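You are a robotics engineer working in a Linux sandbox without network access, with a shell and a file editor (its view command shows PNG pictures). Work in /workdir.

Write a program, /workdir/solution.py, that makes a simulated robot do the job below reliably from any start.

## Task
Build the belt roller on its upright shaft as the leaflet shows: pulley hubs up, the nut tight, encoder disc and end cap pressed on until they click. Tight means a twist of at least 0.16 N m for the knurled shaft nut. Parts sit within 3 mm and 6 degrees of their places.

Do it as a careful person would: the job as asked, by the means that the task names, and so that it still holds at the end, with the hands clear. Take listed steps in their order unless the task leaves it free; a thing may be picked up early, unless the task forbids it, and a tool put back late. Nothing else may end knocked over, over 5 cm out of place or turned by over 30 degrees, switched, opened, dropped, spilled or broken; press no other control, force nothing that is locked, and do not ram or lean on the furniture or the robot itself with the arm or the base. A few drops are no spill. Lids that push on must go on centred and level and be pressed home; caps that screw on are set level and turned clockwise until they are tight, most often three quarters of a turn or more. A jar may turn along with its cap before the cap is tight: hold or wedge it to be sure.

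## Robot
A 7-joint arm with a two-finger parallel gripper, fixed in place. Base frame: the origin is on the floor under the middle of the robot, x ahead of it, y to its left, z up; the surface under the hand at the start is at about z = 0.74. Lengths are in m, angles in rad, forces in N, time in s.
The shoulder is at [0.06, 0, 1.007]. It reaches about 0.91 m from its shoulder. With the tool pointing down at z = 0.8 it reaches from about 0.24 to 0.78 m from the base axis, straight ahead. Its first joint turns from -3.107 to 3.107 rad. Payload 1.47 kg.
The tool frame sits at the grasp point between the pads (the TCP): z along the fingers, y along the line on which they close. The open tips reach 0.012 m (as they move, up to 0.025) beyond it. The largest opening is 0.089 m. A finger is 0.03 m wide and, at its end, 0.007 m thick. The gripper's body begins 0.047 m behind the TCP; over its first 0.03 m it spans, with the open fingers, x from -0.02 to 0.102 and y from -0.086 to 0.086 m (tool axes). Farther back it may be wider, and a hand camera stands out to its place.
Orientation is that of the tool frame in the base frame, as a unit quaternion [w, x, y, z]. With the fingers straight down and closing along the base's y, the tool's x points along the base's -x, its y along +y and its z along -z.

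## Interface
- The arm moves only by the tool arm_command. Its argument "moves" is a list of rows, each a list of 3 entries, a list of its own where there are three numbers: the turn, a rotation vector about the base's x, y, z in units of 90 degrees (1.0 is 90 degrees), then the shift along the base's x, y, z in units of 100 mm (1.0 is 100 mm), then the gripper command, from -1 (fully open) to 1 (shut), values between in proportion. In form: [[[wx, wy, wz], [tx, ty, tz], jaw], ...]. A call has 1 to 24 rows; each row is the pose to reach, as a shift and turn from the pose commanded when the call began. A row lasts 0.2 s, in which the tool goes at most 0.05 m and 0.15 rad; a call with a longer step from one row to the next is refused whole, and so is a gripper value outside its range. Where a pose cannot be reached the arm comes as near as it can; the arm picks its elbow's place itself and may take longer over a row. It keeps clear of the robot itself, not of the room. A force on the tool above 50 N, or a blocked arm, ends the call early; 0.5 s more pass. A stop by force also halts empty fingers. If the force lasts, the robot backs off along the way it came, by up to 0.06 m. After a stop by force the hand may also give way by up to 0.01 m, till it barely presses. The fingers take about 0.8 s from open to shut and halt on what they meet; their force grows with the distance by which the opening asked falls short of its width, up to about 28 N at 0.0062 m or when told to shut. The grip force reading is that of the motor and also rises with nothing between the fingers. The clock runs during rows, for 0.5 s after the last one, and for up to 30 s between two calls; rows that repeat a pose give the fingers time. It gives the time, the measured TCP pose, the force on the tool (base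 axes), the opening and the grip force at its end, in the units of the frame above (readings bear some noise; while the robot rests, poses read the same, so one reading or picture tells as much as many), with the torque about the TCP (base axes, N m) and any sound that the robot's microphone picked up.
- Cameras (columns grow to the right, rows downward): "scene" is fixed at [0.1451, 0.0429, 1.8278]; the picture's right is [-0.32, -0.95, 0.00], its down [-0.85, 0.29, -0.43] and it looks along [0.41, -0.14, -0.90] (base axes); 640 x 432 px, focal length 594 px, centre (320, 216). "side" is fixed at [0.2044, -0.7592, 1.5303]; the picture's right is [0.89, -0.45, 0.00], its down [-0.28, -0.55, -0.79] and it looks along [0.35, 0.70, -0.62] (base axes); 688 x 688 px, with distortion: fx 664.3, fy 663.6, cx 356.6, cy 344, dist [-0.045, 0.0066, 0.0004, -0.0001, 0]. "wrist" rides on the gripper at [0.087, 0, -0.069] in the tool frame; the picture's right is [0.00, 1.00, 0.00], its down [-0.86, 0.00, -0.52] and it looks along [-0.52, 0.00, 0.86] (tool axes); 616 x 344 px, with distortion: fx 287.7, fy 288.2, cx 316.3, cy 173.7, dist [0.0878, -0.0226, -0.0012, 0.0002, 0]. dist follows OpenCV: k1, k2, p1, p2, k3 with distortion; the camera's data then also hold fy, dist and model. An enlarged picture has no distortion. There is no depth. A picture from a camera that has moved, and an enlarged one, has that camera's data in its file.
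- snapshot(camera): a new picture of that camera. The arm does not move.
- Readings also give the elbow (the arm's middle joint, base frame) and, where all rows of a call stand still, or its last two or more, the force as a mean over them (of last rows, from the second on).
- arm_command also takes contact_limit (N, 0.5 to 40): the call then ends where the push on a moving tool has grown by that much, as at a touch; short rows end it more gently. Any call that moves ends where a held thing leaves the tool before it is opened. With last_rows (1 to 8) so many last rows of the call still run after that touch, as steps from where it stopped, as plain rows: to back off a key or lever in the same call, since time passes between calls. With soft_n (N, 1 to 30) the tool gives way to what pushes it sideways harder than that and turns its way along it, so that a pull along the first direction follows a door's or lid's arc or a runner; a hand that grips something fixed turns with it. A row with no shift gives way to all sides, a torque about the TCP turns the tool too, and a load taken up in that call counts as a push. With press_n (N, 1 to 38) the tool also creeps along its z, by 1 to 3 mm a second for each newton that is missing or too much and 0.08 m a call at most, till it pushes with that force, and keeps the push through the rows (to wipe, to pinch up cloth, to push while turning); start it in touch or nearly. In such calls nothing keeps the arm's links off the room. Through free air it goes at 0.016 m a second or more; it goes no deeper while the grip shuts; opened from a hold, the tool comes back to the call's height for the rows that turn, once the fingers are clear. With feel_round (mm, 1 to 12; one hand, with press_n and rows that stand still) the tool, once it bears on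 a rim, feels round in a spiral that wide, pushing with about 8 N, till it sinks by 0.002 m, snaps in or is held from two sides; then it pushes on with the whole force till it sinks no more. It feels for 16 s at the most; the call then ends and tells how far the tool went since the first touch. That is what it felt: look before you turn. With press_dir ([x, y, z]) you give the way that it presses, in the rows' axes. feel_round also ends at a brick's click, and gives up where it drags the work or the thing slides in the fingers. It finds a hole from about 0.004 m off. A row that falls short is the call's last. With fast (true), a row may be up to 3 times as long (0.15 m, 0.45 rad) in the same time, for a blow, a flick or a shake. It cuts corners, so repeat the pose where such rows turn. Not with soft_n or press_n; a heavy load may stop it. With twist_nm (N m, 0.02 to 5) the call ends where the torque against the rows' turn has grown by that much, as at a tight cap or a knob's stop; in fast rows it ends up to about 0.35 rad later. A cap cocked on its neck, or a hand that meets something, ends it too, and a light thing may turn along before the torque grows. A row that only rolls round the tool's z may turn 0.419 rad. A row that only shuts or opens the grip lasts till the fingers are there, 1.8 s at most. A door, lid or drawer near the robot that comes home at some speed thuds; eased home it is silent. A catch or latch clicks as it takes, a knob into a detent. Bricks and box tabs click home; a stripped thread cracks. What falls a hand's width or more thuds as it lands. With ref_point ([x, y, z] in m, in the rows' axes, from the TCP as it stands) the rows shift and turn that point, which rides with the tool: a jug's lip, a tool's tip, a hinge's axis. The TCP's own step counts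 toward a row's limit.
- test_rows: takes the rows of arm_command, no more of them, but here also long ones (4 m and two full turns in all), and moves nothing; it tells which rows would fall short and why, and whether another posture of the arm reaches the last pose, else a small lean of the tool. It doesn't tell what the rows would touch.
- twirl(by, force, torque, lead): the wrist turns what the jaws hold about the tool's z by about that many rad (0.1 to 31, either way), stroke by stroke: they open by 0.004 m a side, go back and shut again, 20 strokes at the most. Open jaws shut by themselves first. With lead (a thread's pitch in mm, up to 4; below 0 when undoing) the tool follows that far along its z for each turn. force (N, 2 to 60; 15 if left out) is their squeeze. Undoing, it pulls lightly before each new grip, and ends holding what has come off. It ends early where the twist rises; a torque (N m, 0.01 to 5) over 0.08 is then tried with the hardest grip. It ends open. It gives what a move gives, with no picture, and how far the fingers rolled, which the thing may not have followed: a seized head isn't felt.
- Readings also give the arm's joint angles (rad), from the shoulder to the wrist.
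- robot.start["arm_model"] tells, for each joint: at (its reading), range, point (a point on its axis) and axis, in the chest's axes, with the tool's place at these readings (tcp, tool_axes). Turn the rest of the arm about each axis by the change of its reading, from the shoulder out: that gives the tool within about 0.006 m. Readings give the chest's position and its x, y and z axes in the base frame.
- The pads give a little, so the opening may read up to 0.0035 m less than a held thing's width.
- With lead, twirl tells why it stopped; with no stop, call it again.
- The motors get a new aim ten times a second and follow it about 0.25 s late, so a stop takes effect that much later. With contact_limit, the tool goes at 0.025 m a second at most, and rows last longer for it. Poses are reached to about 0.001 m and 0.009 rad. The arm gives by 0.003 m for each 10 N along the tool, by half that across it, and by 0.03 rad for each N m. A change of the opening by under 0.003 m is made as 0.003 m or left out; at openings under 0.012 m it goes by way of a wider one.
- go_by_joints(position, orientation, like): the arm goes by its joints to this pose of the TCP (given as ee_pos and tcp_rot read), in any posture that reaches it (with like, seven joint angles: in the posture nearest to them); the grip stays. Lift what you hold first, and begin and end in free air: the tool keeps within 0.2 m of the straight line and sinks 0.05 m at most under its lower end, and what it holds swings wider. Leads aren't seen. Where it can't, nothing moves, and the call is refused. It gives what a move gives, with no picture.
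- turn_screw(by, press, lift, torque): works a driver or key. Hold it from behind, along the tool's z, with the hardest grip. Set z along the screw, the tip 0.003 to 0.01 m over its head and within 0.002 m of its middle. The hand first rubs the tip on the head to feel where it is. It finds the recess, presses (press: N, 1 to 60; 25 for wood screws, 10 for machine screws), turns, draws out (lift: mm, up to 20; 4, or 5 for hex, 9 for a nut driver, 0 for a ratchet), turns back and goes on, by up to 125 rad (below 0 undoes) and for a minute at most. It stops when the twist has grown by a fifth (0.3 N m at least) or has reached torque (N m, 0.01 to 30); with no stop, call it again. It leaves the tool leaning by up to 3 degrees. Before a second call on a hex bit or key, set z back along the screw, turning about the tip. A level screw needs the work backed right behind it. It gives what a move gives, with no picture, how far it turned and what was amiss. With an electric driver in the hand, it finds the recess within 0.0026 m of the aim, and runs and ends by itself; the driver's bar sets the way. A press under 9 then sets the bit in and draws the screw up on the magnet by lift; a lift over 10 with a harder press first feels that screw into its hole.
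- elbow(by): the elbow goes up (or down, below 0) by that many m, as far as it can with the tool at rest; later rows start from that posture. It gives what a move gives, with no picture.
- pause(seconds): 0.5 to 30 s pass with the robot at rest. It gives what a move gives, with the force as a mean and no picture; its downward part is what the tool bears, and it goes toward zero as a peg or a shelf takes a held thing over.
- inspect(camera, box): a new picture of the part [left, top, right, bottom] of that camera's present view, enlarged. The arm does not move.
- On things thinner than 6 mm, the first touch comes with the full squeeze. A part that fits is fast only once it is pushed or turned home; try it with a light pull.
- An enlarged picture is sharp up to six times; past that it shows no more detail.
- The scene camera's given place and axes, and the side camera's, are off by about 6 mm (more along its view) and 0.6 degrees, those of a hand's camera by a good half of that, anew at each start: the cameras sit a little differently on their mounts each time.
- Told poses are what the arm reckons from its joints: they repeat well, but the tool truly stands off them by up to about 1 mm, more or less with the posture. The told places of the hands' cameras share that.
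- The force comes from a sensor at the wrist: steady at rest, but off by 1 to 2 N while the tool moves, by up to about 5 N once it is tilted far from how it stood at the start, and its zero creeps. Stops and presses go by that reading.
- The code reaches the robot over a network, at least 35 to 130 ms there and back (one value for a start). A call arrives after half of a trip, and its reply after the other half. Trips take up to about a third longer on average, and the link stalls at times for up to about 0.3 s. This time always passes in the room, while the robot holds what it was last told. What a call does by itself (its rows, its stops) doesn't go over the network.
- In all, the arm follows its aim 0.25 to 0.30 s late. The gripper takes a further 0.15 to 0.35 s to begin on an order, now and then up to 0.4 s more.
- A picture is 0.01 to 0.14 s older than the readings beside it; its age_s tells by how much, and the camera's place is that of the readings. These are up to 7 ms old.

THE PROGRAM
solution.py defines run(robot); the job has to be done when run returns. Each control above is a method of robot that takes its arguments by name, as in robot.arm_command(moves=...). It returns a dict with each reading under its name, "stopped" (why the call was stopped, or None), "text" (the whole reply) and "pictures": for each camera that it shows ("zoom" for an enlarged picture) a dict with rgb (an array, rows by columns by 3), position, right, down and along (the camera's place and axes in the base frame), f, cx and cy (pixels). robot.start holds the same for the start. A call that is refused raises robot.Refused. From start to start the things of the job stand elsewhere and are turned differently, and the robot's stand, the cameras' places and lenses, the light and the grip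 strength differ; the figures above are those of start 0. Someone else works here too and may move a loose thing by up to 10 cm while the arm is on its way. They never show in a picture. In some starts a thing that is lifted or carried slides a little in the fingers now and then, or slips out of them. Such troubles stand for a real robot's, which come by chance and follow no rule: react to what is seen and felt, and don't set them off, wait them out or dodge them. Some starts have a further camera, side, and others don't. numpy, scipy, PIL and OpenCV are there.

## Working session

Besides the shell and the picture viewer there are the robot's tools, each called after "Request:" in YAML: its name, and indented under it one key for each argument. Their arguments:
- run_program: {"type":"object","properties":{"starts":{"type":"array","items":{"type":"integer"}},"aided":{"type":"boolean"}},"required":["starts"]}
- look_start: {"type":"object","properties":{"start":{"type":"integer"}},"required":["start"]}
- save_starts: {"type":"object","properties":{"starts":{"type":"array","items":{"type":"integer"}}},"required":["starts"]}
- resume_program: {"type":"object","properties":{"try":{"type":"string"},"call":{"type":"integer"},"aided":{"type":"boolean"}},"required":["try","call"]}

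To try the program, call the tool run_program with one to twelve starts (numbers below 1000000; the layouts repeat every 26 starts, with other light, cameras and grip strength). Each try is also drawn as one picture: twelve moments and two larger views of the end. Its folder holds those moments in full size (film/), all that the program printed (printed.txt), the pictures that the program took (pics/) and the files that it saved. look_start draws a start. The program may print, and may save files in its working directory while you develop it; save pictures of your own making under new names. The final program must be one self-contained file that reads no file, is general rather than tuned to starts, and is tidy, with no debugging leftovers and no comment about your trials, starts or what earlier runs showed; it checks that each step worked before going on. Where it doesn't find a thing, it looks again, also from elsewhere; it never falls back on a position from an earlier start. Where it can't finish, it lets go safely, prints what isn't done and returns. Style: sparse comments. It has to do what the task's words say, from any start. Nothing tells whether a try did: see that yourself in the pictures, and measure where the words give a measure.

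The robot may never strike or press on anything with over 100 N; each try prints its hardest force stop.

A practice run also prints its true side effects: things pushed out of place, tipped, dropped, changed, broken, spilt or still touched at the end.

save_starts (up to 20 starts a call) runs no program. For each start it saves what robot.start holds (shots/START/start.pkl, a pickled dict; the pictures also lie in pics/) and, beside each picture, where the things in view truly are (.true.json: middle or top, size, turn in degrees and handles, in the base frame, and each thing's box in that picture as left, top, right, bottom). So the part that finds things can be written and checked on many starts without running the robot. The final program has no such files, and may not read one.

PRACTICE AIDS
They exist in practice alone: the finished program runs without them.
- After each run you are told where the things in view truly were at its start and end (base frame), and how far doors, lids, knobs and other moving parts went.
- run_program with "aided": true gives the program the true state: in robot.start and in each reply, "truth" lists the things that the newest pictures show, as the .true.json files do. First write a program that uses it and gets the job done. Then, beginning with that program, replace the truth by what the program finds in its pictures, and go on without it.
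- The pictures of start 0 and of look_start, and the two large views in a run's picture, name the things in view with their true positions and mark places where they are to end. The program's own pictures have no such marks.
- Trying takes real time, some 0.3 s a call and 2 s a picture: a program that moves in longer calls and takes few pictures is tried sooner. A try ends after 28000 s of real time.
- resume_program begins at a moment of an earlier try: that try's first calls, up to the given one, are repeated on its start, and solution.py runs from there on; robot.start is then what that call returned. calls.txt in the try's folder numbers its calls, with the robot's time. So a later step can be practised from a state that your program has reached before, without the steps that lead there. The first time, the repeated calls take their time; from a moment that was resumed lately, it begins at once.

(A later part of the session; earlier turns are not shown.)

```bash
cd /workdir && ls && ls w src && wc -l src/*.py && cat w/mk.sh && ls runs | tail -12
```

```text
pics
runs
shots
solution.py
src
start0
w
src:
a_base.py
b_arm.py
c_vision.py
d_shapes.py
e_bench.py
f_plan.py
g_scout.py
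h_job.py
z_run.py

w:
a.png
b.png
bench.py
dev.py
drop.py
dry.py
e1.py
e10.py
e11.py
e12.py
e13.py
e14.py
e15.py
e16.py
e17.py
e2.py
e20.py
e21.py
e22.py
e23.py
e3.py
e4.py
e5.py
e6.py
e7.py
e8.py
e9.py
ed.py
ex.py
lib0.py
links.py
list.txt
log.py
m0.png
m1.png
m2.png
mk.sh
mont.py
o1.txt
o2.txt
ortho.py
p1.py
p40.py
p41.py
p42.py
p43.py
p44.py
p45.py
p46.py
side.pkl
side.py
sim.py
sim2.py
sim_v.py
src_034
src_044
t1.py
t10.py
t11.py
t12.py
t13.py
t14.py
t15.py
t16.py
t17.py
t18.py
t19.py
t2.py
t20.py
t21.py
t22.py
t23.py
t24.py
t25.py
t26.py
t27.py
t28.py
t29.py
t3.py
t30.py
t31.py
t32.py
t33.py
t34.py
t35.py
t36.py
t37.py
t38.py
t39.py
t4.py
t40.py
t5.py
t6.py
t7.py
t8.py
t9.py
tile.py
tr.py
truth.py
  114 src/a_base.py
   62 src/b_arm.py
  228 src/c_vision.py
  128 src/d_shapes.py
  288 src/e_bench.py
  279 src/f_plan.py
  211 src/g_scout.py
  317 src/h_job.py
   14 src/z_run.py
 1641 total
#!/bin/bash
cd /workdir; cat src/[a-y]_*.py "$@" > solution.py
045_start157
045_start158
046_start157
046_start159
046_start160
046_start161
046_start162
046_start163
047_start156
047_start157
047_start158
047_start164
```

```bash
cd /workdir && cat src/a_base.py src/b_arm.py src/c_vision.py
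```

```text
"""Builds the belt roller on its upright shaft, finding everything with the wrist camera."""
import contextlib
import copy
import functools
import heapq
import itertools
from dataclasses import dataclass

import cv2
import numpy as np
from scipy import ndimage
from scipy.optimize import least_squares
from scipy.spatial.transform import Rotation

MM = 0.001
UP = np.array([0.0, 0.0, 1.0])
FULL_OPENING = 0.0888


class Trouble(Exception):
    """A step did not work out; it may be tried again."""


class NoWay(Trouble):
    """The hand could not be brought to a pose; nothing was touched."""


def turn(vector):
    return Rotation.from_rotvec(vector).as_matrix()


def turn_between(start, end):
    return Rotation.from_matrix(end @ start.T).as_rotvec()


def unit(v):
    return v / np.linalg.norm(v, axis=-1, keepdims=True)


def heading(angle):
    return np.array([np.cos(angle), np.sin(angle), 0.0])


def degrees_between(a, b):
    return np.degrees(np.arccos(np.clip(a @ b, -1, 1)))


def frame_on(axis):
    """The rotation that takes z to the axis by the shortest way."""
    hinge = np.cross(UP, axis)
    size = np.linalg.norm(hinge)
    return turn((hinge / size if size > 1e-9 else heading(0)) * np.arctan2(size, axis[2]))


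def tool_axes(yaw, lean=0.0):
    """Fingers down, the camera towards yaw; a lean above 0 swings the fingers that way too."""
    return turn(UP * yaw) @ turn([0, -lean, 0]) @ np.diag([1.0, -1.0, -1.0])


def tip_reach(opening):
    """How far the finger tips stand beyond the TCP."""
    return np.interp(opening, [0, 0.016, 0.028, 0.04, 0.055, 0.07, FULL_OPENING],
                     [0.0248, 0.0254, 0.0253, 0.0242, 0.0222, 0.0188, 0.0123])


class Kinematics:
    def __init__(self, start):
        model = start["arm_model"]
        chest, axes = np.array(start["chest position"]), np.array(start["chest axes"])
        self.rest = np.array(model["at"])
        self.low, self.high = np.array(model["range"]).T
        self.points = chest + np.array(model["point"]) @ axes
        self.axes = unit(np.array(model["axis"]) @ axes)
        self.tcp = chest + np.array(model["tcp"]) @ axes
        self.tool = Rotation.from_matrix((np.array(model["tool_axes"]) @ axes).T).as_matrix()
        self.shoulder = self.points[0]

    def forward(self, q):
        rot, shift, points, axes = np.eye(3), np.zeros(3), [], []
        for point, axis, step in zip(self.points, self.axes, turn(self.axes * (q - self.rest)[:, None])):
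            points.append(rot @ point + shift)
            axes.append(rot @ axis)
            rot = rot @ step
            shift = points[-1] - rot @ point
        return rot @ self.tcp + shift, rot @ self.tool, np.array(points), np.array(axes)

    def azimuth(self, p):
        return np.arctan2(p[1] - self.shoulder[1], p[0] - self.shoulder[0])

    def follow(self, q, p, rot, easing=0):
        """Joint angles for a pose by least motion from q, as the robot goes, or None. Easing unwinds the rolls."""
        q = np.array(q, float)
        for n in range(50):
            tcp, tool, points, axes = self.forward(q)
            error = np.r_[p - tcp, 0.3 * turn_between(tool, rot)]
            if n >= easing and np.linalg.norm(error) < 3e-4:
                return q if np.all((q > self.low + 0.12) & (q < self.high - 0.12)) else None
            jac = np.vstack([np.cross(axes, tcp - points).T, 0.3 * axes.T])
            ease = -q * [0, 0, 0.6, 0, 0.3, 0, 0] * (n < easing)
            step = ease + jac.T @ np.linalg.solve(jac @ jac.T + 2e-5 * np.eye(6), error - jac @ ease)
            q += step * min(1, 0.5 / np.abs(step).max())
            q[3] = max(q[3], 0.52)
        return None

    def solve(self, p, rot, seed=None):
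        """Joint angles with the elbow up, elbow and wrist a little bent and the wrist not flipped, or None."""
        wrist = p - 0.247 * rot[:, 2]
        if np.linalg.norm(wrist - self.shoulder) > 0.725:
            return None
        if seed is None:
            roll = np.angle(np.exp(1j * (self.azimuth(wrist) - np.pi / 2 - np.arctan2(rot[1, 1], rot[0, 1]))))
            seed = [self.azimuth(wrist), 0.3, 0, 1.7, 0, 1.3, roll]
        q = self.follow(seed, p, rot, 8)
        return q if q is not None and q[5] > 0.3 and abs(q[4]) < 1.7 else None


class Arm:
    def __init__(self, robot):
        self.robot = robot
        self.model = Kinematics(robot.start)
        self.width = FULL_OPENING
        self.sounds = []
        self.read(robot.start)

    def read(self, reply):
        self.reply = reply
        w, x, y, z = reply["tcp_rot"]
        self.p = np.array(reply["ee_pos"])
        self.rot = Rotation.from_quat([x, y, z, w]).as_matrix()
        self.q = np.array(reply["joint angles"])
        self.opening = reply["opening"]
        self.force = np.array(reply.get("mean force", reply["wrist_force"]))
        self.sounds += [line for line in reply["text"].splitlines() if line.startswith("heard")]
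        return reply

    def call(self, control, **arguments):
        """Runs a control. Tells why it was stopped, if it was."""
        try:
            return self.read(getattr(self.robot, control)(**arguments))["stopped"]
        except self.robot.Refused as refusal:
            raise NoWay(refusal) from None

    def rows(self, shift, spin=(0, 0, 0), step=0.04, dwell=0, **options):
        """Shifts and turns the tool from where it is."""
        shift, spin = np.array(shift, float), np.array(spin, float)
        count = int(np.ceil(max(np.linalg.norm(shift) / step, np.linalg.norm(spin) / 0.12, 1)))
        shares = np.minimum(np.arange(1, count + dwell + 1) / count, 1)
        jaw = float(np.clip(1 - 2 * self.width / FULL_OPENING, -1, 1))
        done = 0.0
        for first in range(0, len(shares), 24):
            chunk = shares[first:first + 24] - done
            moves = [[(spin * s * 2 / np.pi).tolist(), (shift * s * 10).tolist(), jaw] for s in chunk]
            stop = self.call("arm_command", moves=moves, **options)
            if stop:
                return stop
            done += chunk[-1]
        return None

    def move(self, p, rot=None, **options):
        return self.rows(p - self.p, (0, 0, 0) if rot is None else turn_between(self.rot, rot), **options)

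    def settle(self, goal, point=(0, 0, 0)):
        """Corrects what a move has missed, till a point that rides with the tool is at the goal."""
        for _ in range(3):
            miss = goal - self.p - self.rot @ point
            if np.linalg.norm(miss[:2]) < 0.0005 or self.rows(0.7 * miss, dwell=1):
                return

    def jaws(self, width):
        self.width = width
        return self.rows((0, 0, 0))

    def swing(self, q):
        p, rot = self.model.forward(q)[:2]
        x, y, z, w = Rotation.from_matrix(rot).as_quat().tolist()
        return self.call("go_by_joints", position=p.tolist(), orientation=[w, x, y, z], like=q.tolist())


class Camera:
    """The wrist camera. Its error on the mount is a shift and a turn in its own axes."""

    def __init__(self, arm):
        self.arm = arm
        self.lens = arm.robot.snapshot(camera="wrist")["pictures"]["wrist"]
        self.place = arm.rot.T @ (self.lens["position"] - arm.p)
        self.axes = np.array([self.lens[k] for k in ("right", "down", "along")]) @ arm.rot
        self.error = np.zeros(6)

    def window(self, box):
        arm = self.arm
        picture = arm.robot.inspect(camera="wrist", box=[int(b) for b in box])["pictures"]["zoom"]
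        return View(dict(picture, position=arm.p + arm.rot @ self.place), self)

    def look(self, target, half):
        """An enlarged picture that shows at least half a width around the target."""
        lens, (rows, columns) = self.lens, self.lens["rgb"].shape[:2]
        ray = self.axes @ (self.arm.rot.T @ (target - self.arm.p) - self.place) - self.error[:3]
        flat = ray[:2] / ray[2]
        middle = [lens["cx"], lens["cy"]] + lens["f"] * flat * (1 + lens["dist"][0] * flat @ flat)
        size = np.clip(half * lens["f"] / ray[2], rows / 12, rows / 2 - 1) * np.array([columns / rows, 1])
        middle = np.clip(middle, size, [columns, rows] - size)
        return self.window(np.r_[middle - size, middle + size])


class View:
    def __init__(self, picture, camera):
        self.rgb, self.camera = picture["rgb"], camera
        self.f, self.middle = picture["f"], np.array([picture["cx"], picture["cy"]]) - 0.5
        self.told_origin = np.array(picture["position"])
        self.told_axes = np.array([picture[k] for k in ("right", "down", "along")])
        self.fields = {}

    def pose(self, error=None):
        error = self.camera.error if error is None else error
        return self.told_origin + error[:3] @ self.told_axes, turn(error[3:]) @ self.told_axes

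    @property
    def origin(self):
        return self.pose()[0]

    def project(self, points, error=None):
        origin, axes = self.pose(error)
        rays = (points - origin) @ axes.T
        return self.middle + self.f * rays[..., :2] / np.maximum(rays[..., 2:], 1e-3)

    def on_plane(self, pixel, height):
        origin, axes = self.pose()
        ray = np.r_[(np.array(pixel) - self.middle) / self.f, 1] @ axes
        return origin + ray * (height - origin[2]) / ray[2]

    def scale(self, point):
        return self.f / np.linalg.norm(point - self.origin)

    def shows(self, points, border=0.0):
        pixels = self.project(points)
        return np.all((pixels >= border) & (pixels <= np.array(self.rgb.shape[1::-1]) - 1 - border), axis=-1)

    def field(self, blur):
        if not self.fields:
            self.fields[0] = edge_field(self.rgb)
        if blur not in self.fields:
            self.fields[blur] = cv2.GaussianBlur(self.fields[0], (0, 0), blur) * np.float32(np.hypot(1, blur / 1.5))
        return self.fields[blur]


def sample(image, pixels):
    return cv2.remap(image, pixels.astype(np.float32, copy=False), None, cv2.INTER_LINEAR)


def tint(rgb):
    """Red and blue against green, as logarithms, so that shade and exposure drop out."""
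    level = np.log(cv2.GaussianBlur(rgb.astype(np.float32), (0, 0), 1) + 4)
    return level[..., ::2] - level[..., 1:2]


def edge_field(rgb):
    """Strength of crisp edges (0 to 1, whatever the contrast) times the cosine and sine of twice their angle."""
    image = cv2.GaussianBlur(np.sqrt(rgb.astype(np.float32) + 6), (0, 0), 0.8)
    gx, gy = cv2.Scharr(image, -1, 1, 0) / 32, cv2.Scharr(image, -1, 0, 1) / 32
    xx, xy, yy = (gx * gx).mean(2), (gx * gy).mean(2), (gy * gy).mean(2)
    strength = np.sqrt(xx + yy + 1e-9)
    ridge = cv2.morphologyEx(strength, cv2.MORPH_TOPHAT, np.ones((11, 11)))
    floor = max(3 * np.median(strength), 0.06)
    weight = (ridge / strength) ** 2 / (cv2.dilate(ridge, np.ones((5, 5))) ** 2 + floor ** 2)
    return np.dstack([xx - yy, 2 * xy]) * weight[..., None]


def ring(radius, height, spacing=0.002):
    angles = np.linspace(0, 2 * np.pi, max(int(2 * np.pi * radius / spacing), 12), endpoint=False)
    c, s = np.cos(angles), np.sin(angles)
    return np.c_[radius * c, radius * s, np.full_like(c, height)], np.c_[-s, c, 0 * c]


def line(a, b, spacing=0.002):
    a, b = np.array(a, float), np.array(b, float)
    count = max(int(np.linalg.norm(b - a) / spacing), 1)
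    return a + np.outer((np.arange(count) + 0.5) / count, b - a), np.tile(unit(b - a), (count, 1))


def joined(pieces):
    return tuple(np.concatenate(column) for column in zip(*pieces))


class Turned:
    """A solid of revolution about z, from its section and the circles that show on it (radius, height in mm)."""

    def __init__(self, section, circles, centre):
        self.section = (np.array(section, float) - [0, centre]) * MM
        self.circles = (np.array(circles, float) - [0, centre]) * MM
        self.low = self.section[:, 1].min()
        cells = np.round((self.section - [0, self.low]) * 1e4).astype(np.int32)
        solid = cv2.fillPoly(np.zeros(cells.max(0)[::-1] + 2, np.uint8), [cells], 1)
        self.solid = cv2.erode(solid, np.ones((5, 5)), borderType=cv2.BORDER_REPLICATE) > 0
        self.solid[:3] = False
        self.rings = joined(ring(r, z) for r, z in self.circles)
        self.walls = [(a[0], a[1], b[1]) for a, b in zip(self.section, self.section[1:])
                      if a[0] == b[0] and b[1] - a[1] > 1.5 * MM]

    def unhidden(self, points, eye):
        steps = points[:, None] + unit(eye - points)[:, None] * np.arange(0.5, 30, 0.8)[:, None] * MM
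        row = np.clip(((steps[..., 2] - self.low) * 1e4).astype(int), 0, self.solid.shape[0] - 1)
        column = np.minimum((np.hypot(steps[..., 0], steps[..., 1]) * 1e4).astype(int), self.solid.shape[1] - 1)
        return ~self.solid[row, column].any(1)

    def edges(self, eye):
        pieces = [self.rings]
        for radius, low, high in self.walls:
            aside = np.arccos(min(radius / max(np.hypot(eye[0], eye[1]), 1e-6), 1))
            for sign in (-1, 1):
                foot = radius * heading(np.arctan2(eye[1], eye[0]) + sign * aside)
                pieces.append(line(foot + low * UP, foot + high * UP))
        points, tangents = joined(pieces)
        keep = self.unhidden(points, eye)
        return points[keep], tangents[keep]


class Drawn:
    """A flat-lying thing whose edges show from above."""

    def __init__(self, pieces):
        self.all_edges = joined(pieces)

    def edges(self, eye):
        return self.all_edges


def corners(x, y, half_x, half_y, height):
    return np.array([[1, 1, 1], [-1, 1, 1], [-1, -1, 1], [1, -1, 1]]) * [half_x, half_y, height] + [x, y, 0]


def sides(outline):
    return [line(a, b, 0.004) for a, b in zip(outline, np.roll(outline, 1, 0))]


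def edge_terms(shape, p, rot, view):
    """Pixels of the shape's edges, their doubled angles (all slants weighing alike), their motion and normals."""
    origin, axes = view.pose()
    points, tangents = shape.edges(rot.T @ (origin - p))
    arms = points @ rot.T
    rays = (p + arms - origin) @ axes.T
    flat = rays[:, :2] / rays[:, 2:]
    pixels = view.middle + view.f * flat
    by_shift = (axes[:2] - flat[:, :, None] * axes[2]) * (view.f / rays[:, 2])[:, None, None]
    along = np.einsum("nij,nj->ni", by_shift, tangents @ rot.T)
    normals = unit(along[:, ::-1] * [1, -1] + 1e-9)
    doubled = np.c_[normals[:, 0] ** 2 - normals[:, 1] ** 2, 2 * normals[:, 0] * normals[:, 1]]
    slant = (np.arctan2(doubled[:, 1], doubled[:, 0]) * 3 / np.pi + 6).astype(int) % 6
    weights = 1 / (np.bincount(slant)[slant] + len(slant) / 24)
    doubled *= (weights / weights.mean())[:, None]
    motion = np.concatenate([by_shift, np.cross(arms[:, None], by_shift)], axis=2)
    keep = np.all((pixels > 1) & (pixels < np.array(view.rgb.shape[1::-1]) - 2), axis=1)
    return pixels[keep], doubled[keep], motion[keep], normals[keep]


def edge_score(shape, p, rot, views, blur=0):
    total = count = 0
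    for view in views:
        pixels, doubled, _, _ = edge_terms(shape, p, rot, view)
        if len(pixels):
            total += np.sum(sample(view.field(blur), pixels[None])[0] * doubled)
            count += len(pixels)
    return total / max(count, 30)


def fit(shape, p, rot, views, freedom, blurs):
    """Moves a shape onto the edges in the views. Rows of freedom are the largest steps (shift, turn) to try."""
    noise = np.random.default_rng(0)
    for blur in blurs:
        terms = [(view, *edge_terms(shape, p, rot, view)) for view in views]
        terms = [term for term in terms if len(term[1])]
        if not terms:
            break
        across = np.concatenate([np.einsum("ni,nij->nj", term[4], term[3]) for term in terms]) @ freedom.T
        stiffness = across.T @ across / len(across) / max(blur, 0.5) ** 2 + np.eye(len(freedom))
        spread = np.linalg.inv(np.linalg.cholesky(stiffness)) @ freedom
        best = np.zeros(6)
        for size in (0.8, 0.5, 0.25):
            draws = noise.normal(size=(30, len(freedom))) @ spread * size
            trials = best + np.vstack([np.zeros(6), draws, -draws])
            scores = 0
            for view, pixels, doubled, motion, _ in terms:
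                moved = pixels + (trials @ motion.reshape(-1, 6).T).reshape(len(trials), -1, 2)
                scores = scores + sample(view.field(blur), moved).reshape(len(trials), -1) @ doubled.ravel()
            best = np.average(trials[np.argsort(-scores)[:5]], axis=0, weights=[5, 4, 3, 2, 1])
        p, rot = p + best[:3], turn(best[3:]) @ rot
    return p, rot, edge_score(shape, p, rot, views)


def seek(shape, p, rot, view, reach):
    """Slides a shape across the line of sight to where its edges fit best: that place and its score."""
    pixels, doubled, _, _ = edge_terms(shape, p, rot, view)
    if not len(pixels):
        return p, 0.0
    step = reach * view.scale(p) / 12
    shifts = np.dstack(np.mgrid[-12:13, -12:13]).reshape(-1, 2) * step
    grid = pixels[::2].astype(np.float32) + shifts[:, None].astype(np.float32)
    responses = sample(view.field(max(round(step), 1)), grid).reshape(len(shifts), -1)
    scores = responses @ doubled[::2].ravel().astype(np.float32) / max(len(pixels) / 2, 15)
    origin, axes = view.pose()
    return p + shifts[scores.argmax()] @ axes[:2] * ((p - origin) @ axes[2]) / view.f, scores.max()


def leeway(shifts=(), turns=()):
    return np.array([np.r_[s, 0, 0, 0] for s in shifts] + [np.r_[0, 0, 0, t] for t in turns])
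```

```bash
cd /workdir && cat src/d_shapes.py src/e_bench.py
```

```text
@dataclass(eq=False)
class Kind:
    """A kind of part, with its origin at half height. Bands are the walls that can be gripped: radius, from, to."""
    name: str
    colour: str
    radius: float
    height: float
    shape: Turned
    bands: np.ndarray
    two_faced: bool


def part_kind(name, colour, section, circles, bands, two_faced=False):
    radius, height = np.max(section, axis=0)
    if two_faced:
        circles = circles + [(r, height - z) for r, z in circles]
    return Kind(name, colour, radius * MM, height * MM, Turned(section, circles, height / 2),
                (np.array(bands) - [0, height / 2, height / 2]) * MM, two_faced)


def sleeve(name, colour, radius, height, circles=()):
    section = [(7, 0), (radius - 0.4, 0), (radius, 0.4), (radius, height - 0.4), (radius - 0.4, height), (7, height),
               (6.3, height - 0.7), (6.3, 0.7)]
    circles = [(6.3, 0.7), (7, 0), (radius - 0.4, 0), (radius, 0.4), *circles]
    return part_kind(name, colour, section, circles, [(radius, 0.5, height - 0.5)], True)


BEARING = sleeve("bearing", "red", 14, 8, [(8.8, 0), (12, 0)])
SHORT = sleeve("short spacer", "dark", 9.5, 10)
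LONG = sleeve("long spacer", "blue", 10.5, 22)
NUT = part_kind(
    "nut", "yellow",
    [(7, 0), (8.6, 0), (9, 0.4), (9, 3), (14.5, 3), (15, 3.5), (15, 12.4), (14.5, 13), (7.1, 13), (6.3, 12.2),
     (6.3, 0.7)],
    [(6.3, 0.7), (7, 0), (8.6, 0), (9, 3), (14.5, 3), (15, 3.4), (15, 12.4), (14.5, 13), (7.1, 13), (6.3, 12.2),
     (6.3, 2.2)],
    [(15, 3.5, 12.4)])
PULLEY = part_kind(
    "pulley", "plain",
    [(7, 0), (16.6, 0), (17, 0.4), (17, 2), (14, 4), (14, 5), (17, 7), (17, 8.6), (16.6, 9), (10.5, 9),
     (10.5, 15.6), (10.1, 16), (7, 16), (6.3, 15.3), (6.3, 0.7)],
    [(6.3, 0.7), (7, 0), (16.6, 0), (17, 2), (17, 7), (16.6, 9), (10.5, 9), (10.5, 15.6), (10.1, 16), (7, 16),
     (6.3, 15.3)],
    [(17, 0.4, 8.6), (10.5, 9, 15.5)])
DISC = part_kind(
    "encoder disc", "dark",
    [(4.6, 0), (20, 0), (20, 3), (8, 3), (8, 11.6), (7.6, 12), (4.6, 12), (4, 11.3), (4, 0.7)],
    [(4, 0.7), (20, 0), (14.9, 3), (7.6, 12), (4, 11.3)] + [(8, 3), (4.6, 12)] * 2, [(20, 0, 3), (8, 3, 11.5)])
CAP = part_kind("end cap", "yellow", [(4, 0), (8, 0), (8, 12.3), (5, 15), (0, 15), (0, 12), (4, 12)],
                [(4, 0), (8, 0), (8, 12.3), (5, 15)], [(8, 0, 12.3)])

ORDER = [BEARING, SHORT, PULLEY, PULLEY, PULLEY, LONG, PULLEY, PULLEY, PULLEY, SHORT, BEARING, NUT, DISC, CAP]
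SHAFT_LENGTH = 0.2253
SHAFT_SEAT = 0.034
HANGS = {NUT: 0.0268, DISC: 0.021, CAP: 0.0083}
SHAFT_TIP = Turned([(0, -30), (6, -30), (6, -24.4), (5, -22.4), (4, -22.4), (4, -1.3), (3, 0), (0, 0)],
                   [(3, 0)] * 3 + [(4, -1.3), (5, -22.4)], 0)


class Fixture:
    """A slab with studs (x, y, radius, top) and blocks (x, y, half x, half y, top) on it, in mm from the bench."""

    def __init__(self, half, top, studs, blocks=(), label=None):
        self.half, self.top = np.array(half) * MM, top * MM
        self.label = label and corners(*np.array(label) * MM)
        self.solids = [(corners(0, 0, *self.half, self.top), 0.0)]
        self.solids += [(corners(*np.array(block) * MM), 0.0) for block in blocks]
        outlines, rings = [side for outline, _ in self.solids[:2] for side in sides(outline)], []
        for x, y, radius, height in np.array(studs) * MM:
            self.solids.append((np.array([[x, y, height]]), radius))
            points, tangents = ring(radius, height)
            rings.append((points + [x, y, 0], tangents))
        self.shape, self.studs = Drawn(outlines + rings), Drawn(rings)


PLATE = Fixture((40, 60), 10, [(x, y, r, z) for x in (-27, 27) for y in (-47, 47)
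                               for r, z in ((5.85, 10.8), (4.4, 13.1), (2, 16))] + [(0, 0, 9, 33.8)],
                [(0, 0, 18, 26, 28), (-21, -17, 4, 5, 24)])
BOARDS = [Fixture((75, half), 8, [(x, y, 5, 14) for x in (-22, 40) for y in (-step, 0, step)],
                  label=(-66, 0, 6, 46, 8)) for half, step in ((100, 64), (95, 60))]


@dataclass(eq=False)
class Thing:
    kind: object
    p: np.ndarray
    rot: np.ndarray
    score: float = 0.0

    @property
    def axis(self):
        return self.rot[:, 2]

    def placed(self, points):
        return self.p + points @ self.rot.T

    def lowest(self):
        points = self.placed(self.kind.shape.rings[0])
        return points[points[:, 2].argmin()]


def poses_of(kind, spot, level):
    """Ways in which a part may rest near a spot: upright, leaning, on its side and upside down."""
    tilts = [(0, 1), (15, 8), (30, 12), (46, 16)] + [(90, 24)] * (kind is not DISC)
    tilts += [(140, 12), (160, 8), (180, 1)] * (not kind.two_faced)
    for tilt, count in tilts:
        for k in range(count // 2 if tilt == 90 and kind.two_faced else count):
            rot = turn(heading(2 * np.pi * k / count) * np.radians(tilt))
            yield Thing(kind, np.r_[spot[:2], level - (kind.shape.rings[0] @ rot[2]).min()], rot)


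def refit(part, view, shift, tilt):
    blurs = [round(blur * MM * view.scale(part.p)) for blur in (0.7, 0.5, 0.3, 0.15, 0, 0)]
    freedom = leeway(shift * np.eye(3), tilt * part.rot.T[:2])
    return Thing(part.kind, *fit(part.kind.shape, part.p, part.rot, [view], freedom, blurs))


def triangulated(fits, views):
    """Joins fits made in single views; the arm's reckoning differs a little from one to the next."""
    trust = [max(one.score, 0.01) ** 2 for one in fits]
    rays = [unit(one.p - view.origin) for one, view in zip(fits, views)]
    across = [np.eye(3) - 0.98 * np.outer(ray, ray) for ray in rays]
    p = np.linalg.solve(np.average(across, 0, trust), np.average([a @ one.p for a, one in zip(across, fits)], 0, trust))
    misses = [np.linalg.norm(a @ (one.p - p)) for a, one in zip(across, fits)]
    score = np.mean(sorted(one.score * np.exp(-(miss / 0.004) ** 2) for one, miss in zip(fits, misses))[-2:])
    return Thing(fits[0].kind, p, frame_on(unit(np.average([one.axis for one in fits], 0, trust))), score)


MAP_CORNER = np.array([0.1, -0.8])
MAP_SIZE = (1000, 1600)
WALL_SLOPES = np.where(np.abs(np.arange(MAP_SIZE[1]) * MM + MAP_CORNER[1]) < 0.5, 1.9, 1000)  # The leaflet leans back.
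BIN_DEPTH = 0.09


def cells(points):
    """Row and column in a map of the bench, a millimetre each."""
    return np.clip(np.round((points[..., :2] - MAP_CORNER) / MM), 0, np.array(MAP_SIZE) - 1).astype(np.int32)


def map_points(window, height):
    rows, columns = np.mgrid[window]
    return np.dstack([MAP_CORNER[0] + rows * MM, MAP_CORNER[1] + columns * MM, np.full(rows.shape, height)])


def paint(image, points, margin, value):
    hull = cv2.convexHull(cells(points)[:, ::-1].copy())
    cv2.fillConvexPoly(image, hull, value)
    cv2.polylines(image, [np.vstack([hull, hull[:1]])], True, value, max(2 * round(margin / MM), 1))
    return image


def peaks(response, least, apart):
    """Cells of the highest responses, strongest first."""
    response = response.copy()
    while response.max() > least:
        row, column = np.unravel_index(response.argmax(), response.shape)
        yield np.array([row, column])
        cv2.circle(response, (int(column), int(row)), apart, 0, -1)


def ring_response(field, radius):
    rows, columns = np.mgrid[-24:25, -24:25]
    weight = np.exp(-(np.hypot(rows, columns) - radius) ** 2)
    angle = 2 * np.arctan2(rows, columns)
    return sum(cv2.filter2D(field[..., k], -1, (wave * weight / weight.sum()).astype(np.float32))
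               for k, wave in enumerate((np.cos(angle), np.sin(angle))))


class Bench:
    """What is known of the bench and of the things on it."""

    def __init__(self):
        self.level, self.back = 0.74, 0.0
        self.plate = self.tip = self.mat = self.room = self.to_wall = None
        self.boards, self.parts, self.stack = [], [], []

    def seat(self):
        return self.level + SHAFT_SEAT + sum(kind.height for kind in self.stack)

    def rest_for(self, kind):
        """The height at which the next part comes to rest, before it is screwed or pressed home."""
        return self.tip[2] - HANGS[kind] if kind in HANGS else self.seat()

    def free_spot(self, without=None, aside=0.0):
        points = map_points(np.s_[280:480:5, 0:1600:5], self.level)
        room = np.minimum(self.room[280:480:5, ::5], self.to_wall[280:480:5, ::5] - 0.1)
        for part in self.parts:
            if part is not without:
                room = np.minimum(room, np.linalg.norm(points - part.p, axis=-1) - part.kind.radius)
        wish = [0.5, self.tip[1] + aside, self.level]
        worth = np.minimum(room, 0.06) - 0.05 * np.linalg.norm(points - wish, axis=-1)
        return points[np.unravel_index(worth.argmax(), worth.shape)]

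    def shaft_solids(self):
        top = self.level + SHAFT_SEAT
        yield from ((self.tip[2], 0.004), (self.tip[2] - 0.023, 0.006), (top, 0.01))
        for kind in self.stack:
            yield from ((top + kind.height / 2 + high, radius) for radius, _, high in kind.bands)
            top += kind.height

    def solids(self, without=None):
        """Outlines, each with a radius to add all round. They count as solid down to the bench."""
        for fixture in [self.plate] + self.boards:
            yield from ((fixture.placed(outline), radius) for outline, radius in fixture.kind.solids)
        yield from ((np.r_[self.tip[:2], top][None], radius) for top, radius in self.shaft_solids())
        yield from ((part.placed(part.kind.shape.rings[0]), 0.0) for part in self.parts if part is not without)

    def heights(self, margin, without=None):
        image = np.full(MAP_SIZE, self.level, np.float32)
        for points, radius in sorted(self.solids(without), key=lambda solid: solid[0][:, 2].max()):
            paint(image, points, radius + margin, points[:, 2].max())
        walled = self.to_wall <= margin
        image = np.maximum(image, self.level + walled * (0.005 + np.cumsum(walled, 0) * WALL_SLOPES * MM))
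        if margin > 0.0055:
            image[cells(np.array([self.back - BIN_DEPTH - margin, 0]))[0]:] = self.level + 1
        return image

    def from_above(self, view, height):
        """The view laid onto the map: its window there, the picture and which cells it shows."""
        rows, columns = view.rgb.shape[:2]
        reach = cells(np.array([view.on_plane((u, v), height) for u in (0, columns) for v in (0, rows)]))
        window = tuple(slice(low, high + 1) for low, high in zip(reach.min(0), reach.max(0)))
        points = map_points(window, height)
        return window, sample(view.rgb, view.project(points)), view.shows(points, 2)

    def is_bare(self, rgb):
        return np.linalg.norm(tint(rgb) - self.mat, axis=-1) < 0.11

    def find_fixtures(self, views):
        self.mat = np.median([tint(view.rgb)[::4, ::4] for view in views], axis=(0, 1, 2))
        bare = np.zeros(MAP_SIZE, bool)
        for view in views:
            window, rgb, shown = self.from_above(view, self.level + 0.004)
            bare[window] |= shown & self.is_bare(rgb)
        self.boards = list(self.find_slabs(~bare, BOARDS, views))
        self.plate = self.plate or next(self.find_slabs(~bare, [PLATE], views), None)
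        if self.plate is None:
            raise Trouble("the shaft's base is not in sight")
        if self.tip is None:
            self.tip = self.plate.p + UP * SHAFT_LENGTH
        wall = (~bare).astype(np.uint8)
        first = cells(np.array([0.36, 0]))[0]
        for fixture in [self.plate] + self.boards:
            paint(wall, fixture.placed(fixture.kind.solids[0][0]), 0.008, 0)
        wall[:first] = cv2.morphologyEx(wall, cv2.MORPH_OPEN, np.ones((51, 51)))[first + 26]
        wall = cv2.morphologyEx(wall, cv2.MORPH_OPEN, np.ones((51, 51)))
        self.room = cv2.distanceTransform(bare.astype(np.uint8), cv2.DIST_L2, 5) * MM
        self.to_wall = cv2.distanceTransform(1 - wall, cv2.DIST_L2, 5) * MM
        self.back = max(self.back, MAP_CORNER[0] + MM * np.flatnonzero((wall == 0).sum(1) > 250).max())

    def find_slabs(self, covered, kinds, views):
        step, half = 4, kinds[0].half
        coarse = covered[::step, ::step].astype(np.float32)
        offsets = np.dstack(np.mgrid[-36:37, -36:37]) * step * MM
        yaws, responses = np.radians(np.arange(-90, 90, 3)), []
        for yaw in yaws:
            out = (np.abs(offsets @ turn(UP * yaw)[:2, :2]) - half).max(-1)
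            body, rim, round_it = out < 0, np.abs(out + 0.006) < 0.006, np.abs(out - 0.008) < 0.006
            kernel = (body / body.sum() + rim / rim.sum()) / 2 - round_it / round_it.sum()
            responses.append(cv2.filter2D(coarse, -1, kernel.astype(np.float32)))
        best, turned = np.max(responses, axis=0), np.argmax(responses, axis=0)
        freedom = leeway(0.006 * np.eye(3)[:2], [0.04 * UP])
        for cell in itertools.islice(peaks(best, 0.73, 30), len(kinds)):
            p = np.r_[MAP_CORNER + cell * step * MM, self.level]
            yield max((Thing(kind, *fit(kind.shape, p, turn(UP * (yaws[turned[tuple(cell)]] + flip)), views,
                                        freedom, [5, 3, 2, 1, 1, 0])) for kind in kinds for flip in (0, np.pi)),
                      key=lambda thing: thing.score + 0.03 * thing.rot[0, 0])

    def colours(self, rgb, view):
        red, blue = np.moveaxis(tint(rgb) - self.mat - [0.23, 0.09], -1, 0)
        return {"red": (red > 0.22) & (blue > -0.25), "blue": blue > 0.3, "yellow": blue < -0.33,
                "dark": rgb[..., 1] < 0.8 * np.median(view.rgb[::4, ::4, 1])}

    def behind_shaft(self, eye, points):
        """Which points the shaft, or what is on it, hides from the eye."""
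        hidden = np.zeros(points.shape[:-1], bool)
        rays = (eye - points)[..., :2] / (eye - points)[..., 2:]
        aside = self.tip[:2] - points[..., :2]
        nearest = np.sum(aside * rays, -1) / (np.sum(rays * rays, -1) + 1e-9)
        for top, radius in self.shaft_solids():
            rise = np.clip(nearest, 0, top - points[..., 2])
            hidden |= np.linalg.norm(aside - rays * rise[..., None], axis=-1) < radius + 0.002
        return hidden

    def spots(self, view):
        """Places in a view where a part may be, with the colour seen there."""
        window, rgb, shown = self.from_above(view, self.level + 0.011)
        points = map_points(window, self.level + 0.011)
        fixed, label, studs = (np.zeros(MAP_SIZE, np.uint8) for _ in range(3))
        for fixture in [self.plate] + self.boards:
            paint(fixed, fixture.placed(fixture.kind.solids[0][0]), 0.004, 1)
            for outline, radius in fixture.kind.solids[1:]:
                paint(studs, fixture.placed(outline), radius, 1)
        for board in self.boards:
            paint(label, board.placed(board.kind.label), 0.002, 1)
        usable = shown & (self.to_wall[window] > 0.012) & (studs[window] == 0) & ~self.behind_shaft(view.origin, points)
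        masks = self.colours(rgb, view)
        masks["yellow"] &= label[window] == 0
        masks["dark"] &= ~self.is_bare(rgb)
        masks["plain"] = ~self.is_bare(rgb) & (fixed[window] == 0) | masks["dark"]
        responses = [(colour, cv2.GaussianBlur((mask & usable).astype(np.float32), (0, 0), 9), 0.08)
                     for colour, mask in masks.items()]
        field = edge_field(rgb)
        responses += [(colour, (ring_response(field, outer) + ring_response(field, inner)) * usable, 0.5)
                      for colour, outer, inner in (("plain", 17, 10.5), ("dark", 9.5, 6.5), ("red", 12, 8.8))]
        for colour, response, least in responses:
            highest = response == cv2.dilate(response, np.ones((9, 9)))
            for row, column in itertools.islice(peaks(response * highest, least, 12), 30):
                if view.shows(points[row, column], 12) and 0.33 < points[row, column, 0] < 0.93:
                    yield colour, points[row, column]

    def views_of(self, point, views):
        """The two nearest views of a point that are well apart."""
        clear = [view for view in views if view.shows(point, 0.012 * view.scale(point))
                 and not self.behind_shaft(view.origin, point)]
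        clear.sort(key=lambda view: -view.scale(point))
        return clear[:1] + [view for view in clear if np.linalg.norm(view.origin - clear[0].origin) > 0.1][:1]

    def has_its_colour(self, part, views):
        kind, shares = part.kind, dict.fromkeys(("red", "blue", "yellow", "dark"), 0.0)
        offsets = np.dstack(np.mgrid[-14:15, -14:15]) / 14 * kind.radius
        for view in views:
            eye = view.origin - part.p
            behind = offsets @ view.pose()[1][:2] - 0.015 * unit(eye)
            inside = ~kind.shape.unhidden(behind.reshape(-1, 3) @ part.rot, eye @ part.rot)
            for colour, mask in self.colours(sample(view.rgb, view.project(part.p + behind)), view).items():
                shares[colour] += mask.ravel()[inside].mean() / len(views)
        foreign = max(shares[colour] for colour in ("red", "blue", "yellow") if colour != kind.colour)
        least = 0.06 * (abs(part.axis[2]) > 0.3) if kind is BEARING else 0.35  # A bearing's faces alone are red.
        return foreign < 0.25 and shares.get(kind.colour, 1) >= least

    def at_rest(self, part, views):
        """Sets a fitted part down on what is under it. An unlikely pose loses some of its score."""
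        flat = abs(part.axis[2]) > np.cos(0.12)
        rested = Thing(part.kind, part.p, frame_on(UP * np.sign(part.axis[2])) if flat else part.rot, part.score)
        gap = rested.lowest()[2] - self.support(part.p if flat else rested.lowest())
        if abs(gap) < 0.003 + 0.002 / (views[0].scale(part.p) * MM):
            ray = sum(unit(part.p - view.origin) for view in views)
            rested.p = part.p - ray * gap / ray[2]
        else:
            rested.score -= 0.08 if gap > -0.007 else 0.3
        rested.score -= 0.03 * (not flat) + 0.03 * (part.axis[2] < -0.3 and not part.kind.two_faced)
        return rested

    def recognise(self, kind, spot, views, reach, poses=None):
        """The best fitting pose of a part near a spot, out of the first so many that it may have."""
        guesses = []
        for guess in itertools.islice(poses_of(kind, spot, self.support(spot)), poses):
            places, scores = zip(*(seek(kind.shape, guess.p, guess.rot, view, reach) for view in views))
            guesses.append((sum(scores), places, guess.rot))
        found = []
        for _, places, rot in guesses[:1] + sorted(guesses[1:], key=lambda guess: -guess[0])[:4]:
            fits = [refit(Thing(kind, p, rot), view, 0.0015, 0.1 if found else 0.01) for p, view in zip(places, views)]
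            found.append(self.at_rest(triangulated(fits, views), views))
        return max(found, key=lambda part: part.score)

    def find_parts(self, views):
        """Takes in the parts that are plain to see. Gives those that need a closer look, the likeliest first."""
        spots, found, doubts, earlier, self.parts = [], [], [], self.parts, []
        fixed = self.heights(0)
        for colour, point in itertools.chain(*map(self.spots, views)):
            if not any(colour == other and np.linalg.norm(point - near) < 0.008 for other, near in spots):
                spots.append((colour, point))
        for poses in (1, None):
            sure = [part for part in found if part.score > 0.43 and part.kind not in (SHORT, CAP)]
            for (colour, point), kind in itertools.product(spots, dict.fromkeys(self.wanted())):
                near = self.views_of(point, views)
                explained = any(np.linalg.norm(point - part.p) < part.kind.radius + 0.004 for part in sure)
                if near and kind.colour == colour and not explained:
                    part = self.recognise(kind, point, near, 0.01, poses)
                    points = part.placed(kind.shape.rings[0])
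                    sunk = np.mean(fixed[tuple(cells(points).T)] > points[:, 2] + 0.004)
                    if part.score > 0.18 and sunk < 0.1 and self.has_its_colour(part, near):
                        found.append(part)
        for part in sorted(found, key=lambda part: (0.15 - part.score) * part.kind.radius ** 0.5):
            if part.score > 0.34 and self.is_new(part):
                self.parts.append(part)
            elif not any(other.kind is part.kind and np.linalg.norm(other.p - part.p) < 0.01 for other in doubts):
                doubts.append(part)
        needed = self.parts_of(self.wanted()[0])
        self.parts = [part for part in self.parts if part not in needed]
        return needed + earlier + doubts

    def strays(self, views):
        """Places where something shows that no known part accounts for. Those clear of the fixtures come first."""
        points = np.array([point for view in views for _, point in self.spots(view)]).reshape(-1, 3)
        for part in self.parts:
            points = points[np.linalg.norm((points - part.p)[:, :2], axis=1) > part.kind.radius + 0.012]
        worth = np.where(self.heights(0.012) > self.level + MM, 0.3, 1)
        while len(points):
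            near = np.linalg.norm(points[:, None] - points, axis=-1) < 0.014
            middle = points[near[np.argmax(near @ worth[tuple(cells(points).T)])]].mean(0)
            yield middle
            points = points[np.linalg.norm(points - middle, axis=1) > 0.025]

    def missing(self):
        return [kind for kind in dict.fromkeys(self.wanted()) if len(self.parts_of(kind)) < self.wanted().count(kind)]

    def wanted(self):
        return ORDER[len(self.stack):]

    def is_new(self, part):
        clash = any(np.linalg.norm((part.p - other.p)[:2]) < max(part.kind.radius, other.kind.radius) + 0.002
                    for other in self.parts)
        return not clash and part.kind in self.missing()

    def parts_of(self, kind):
        return [part for part in self.parts if part.kind is kind]

    def support(self, point):
        for fixture in [self.plate] + self.boards:
            if np.all(np.abs((point - fixture.p) @ fixture.rot)[:2] < fixture.kind.half):
                return self.level + fixture.kind.top
        return self.level
```

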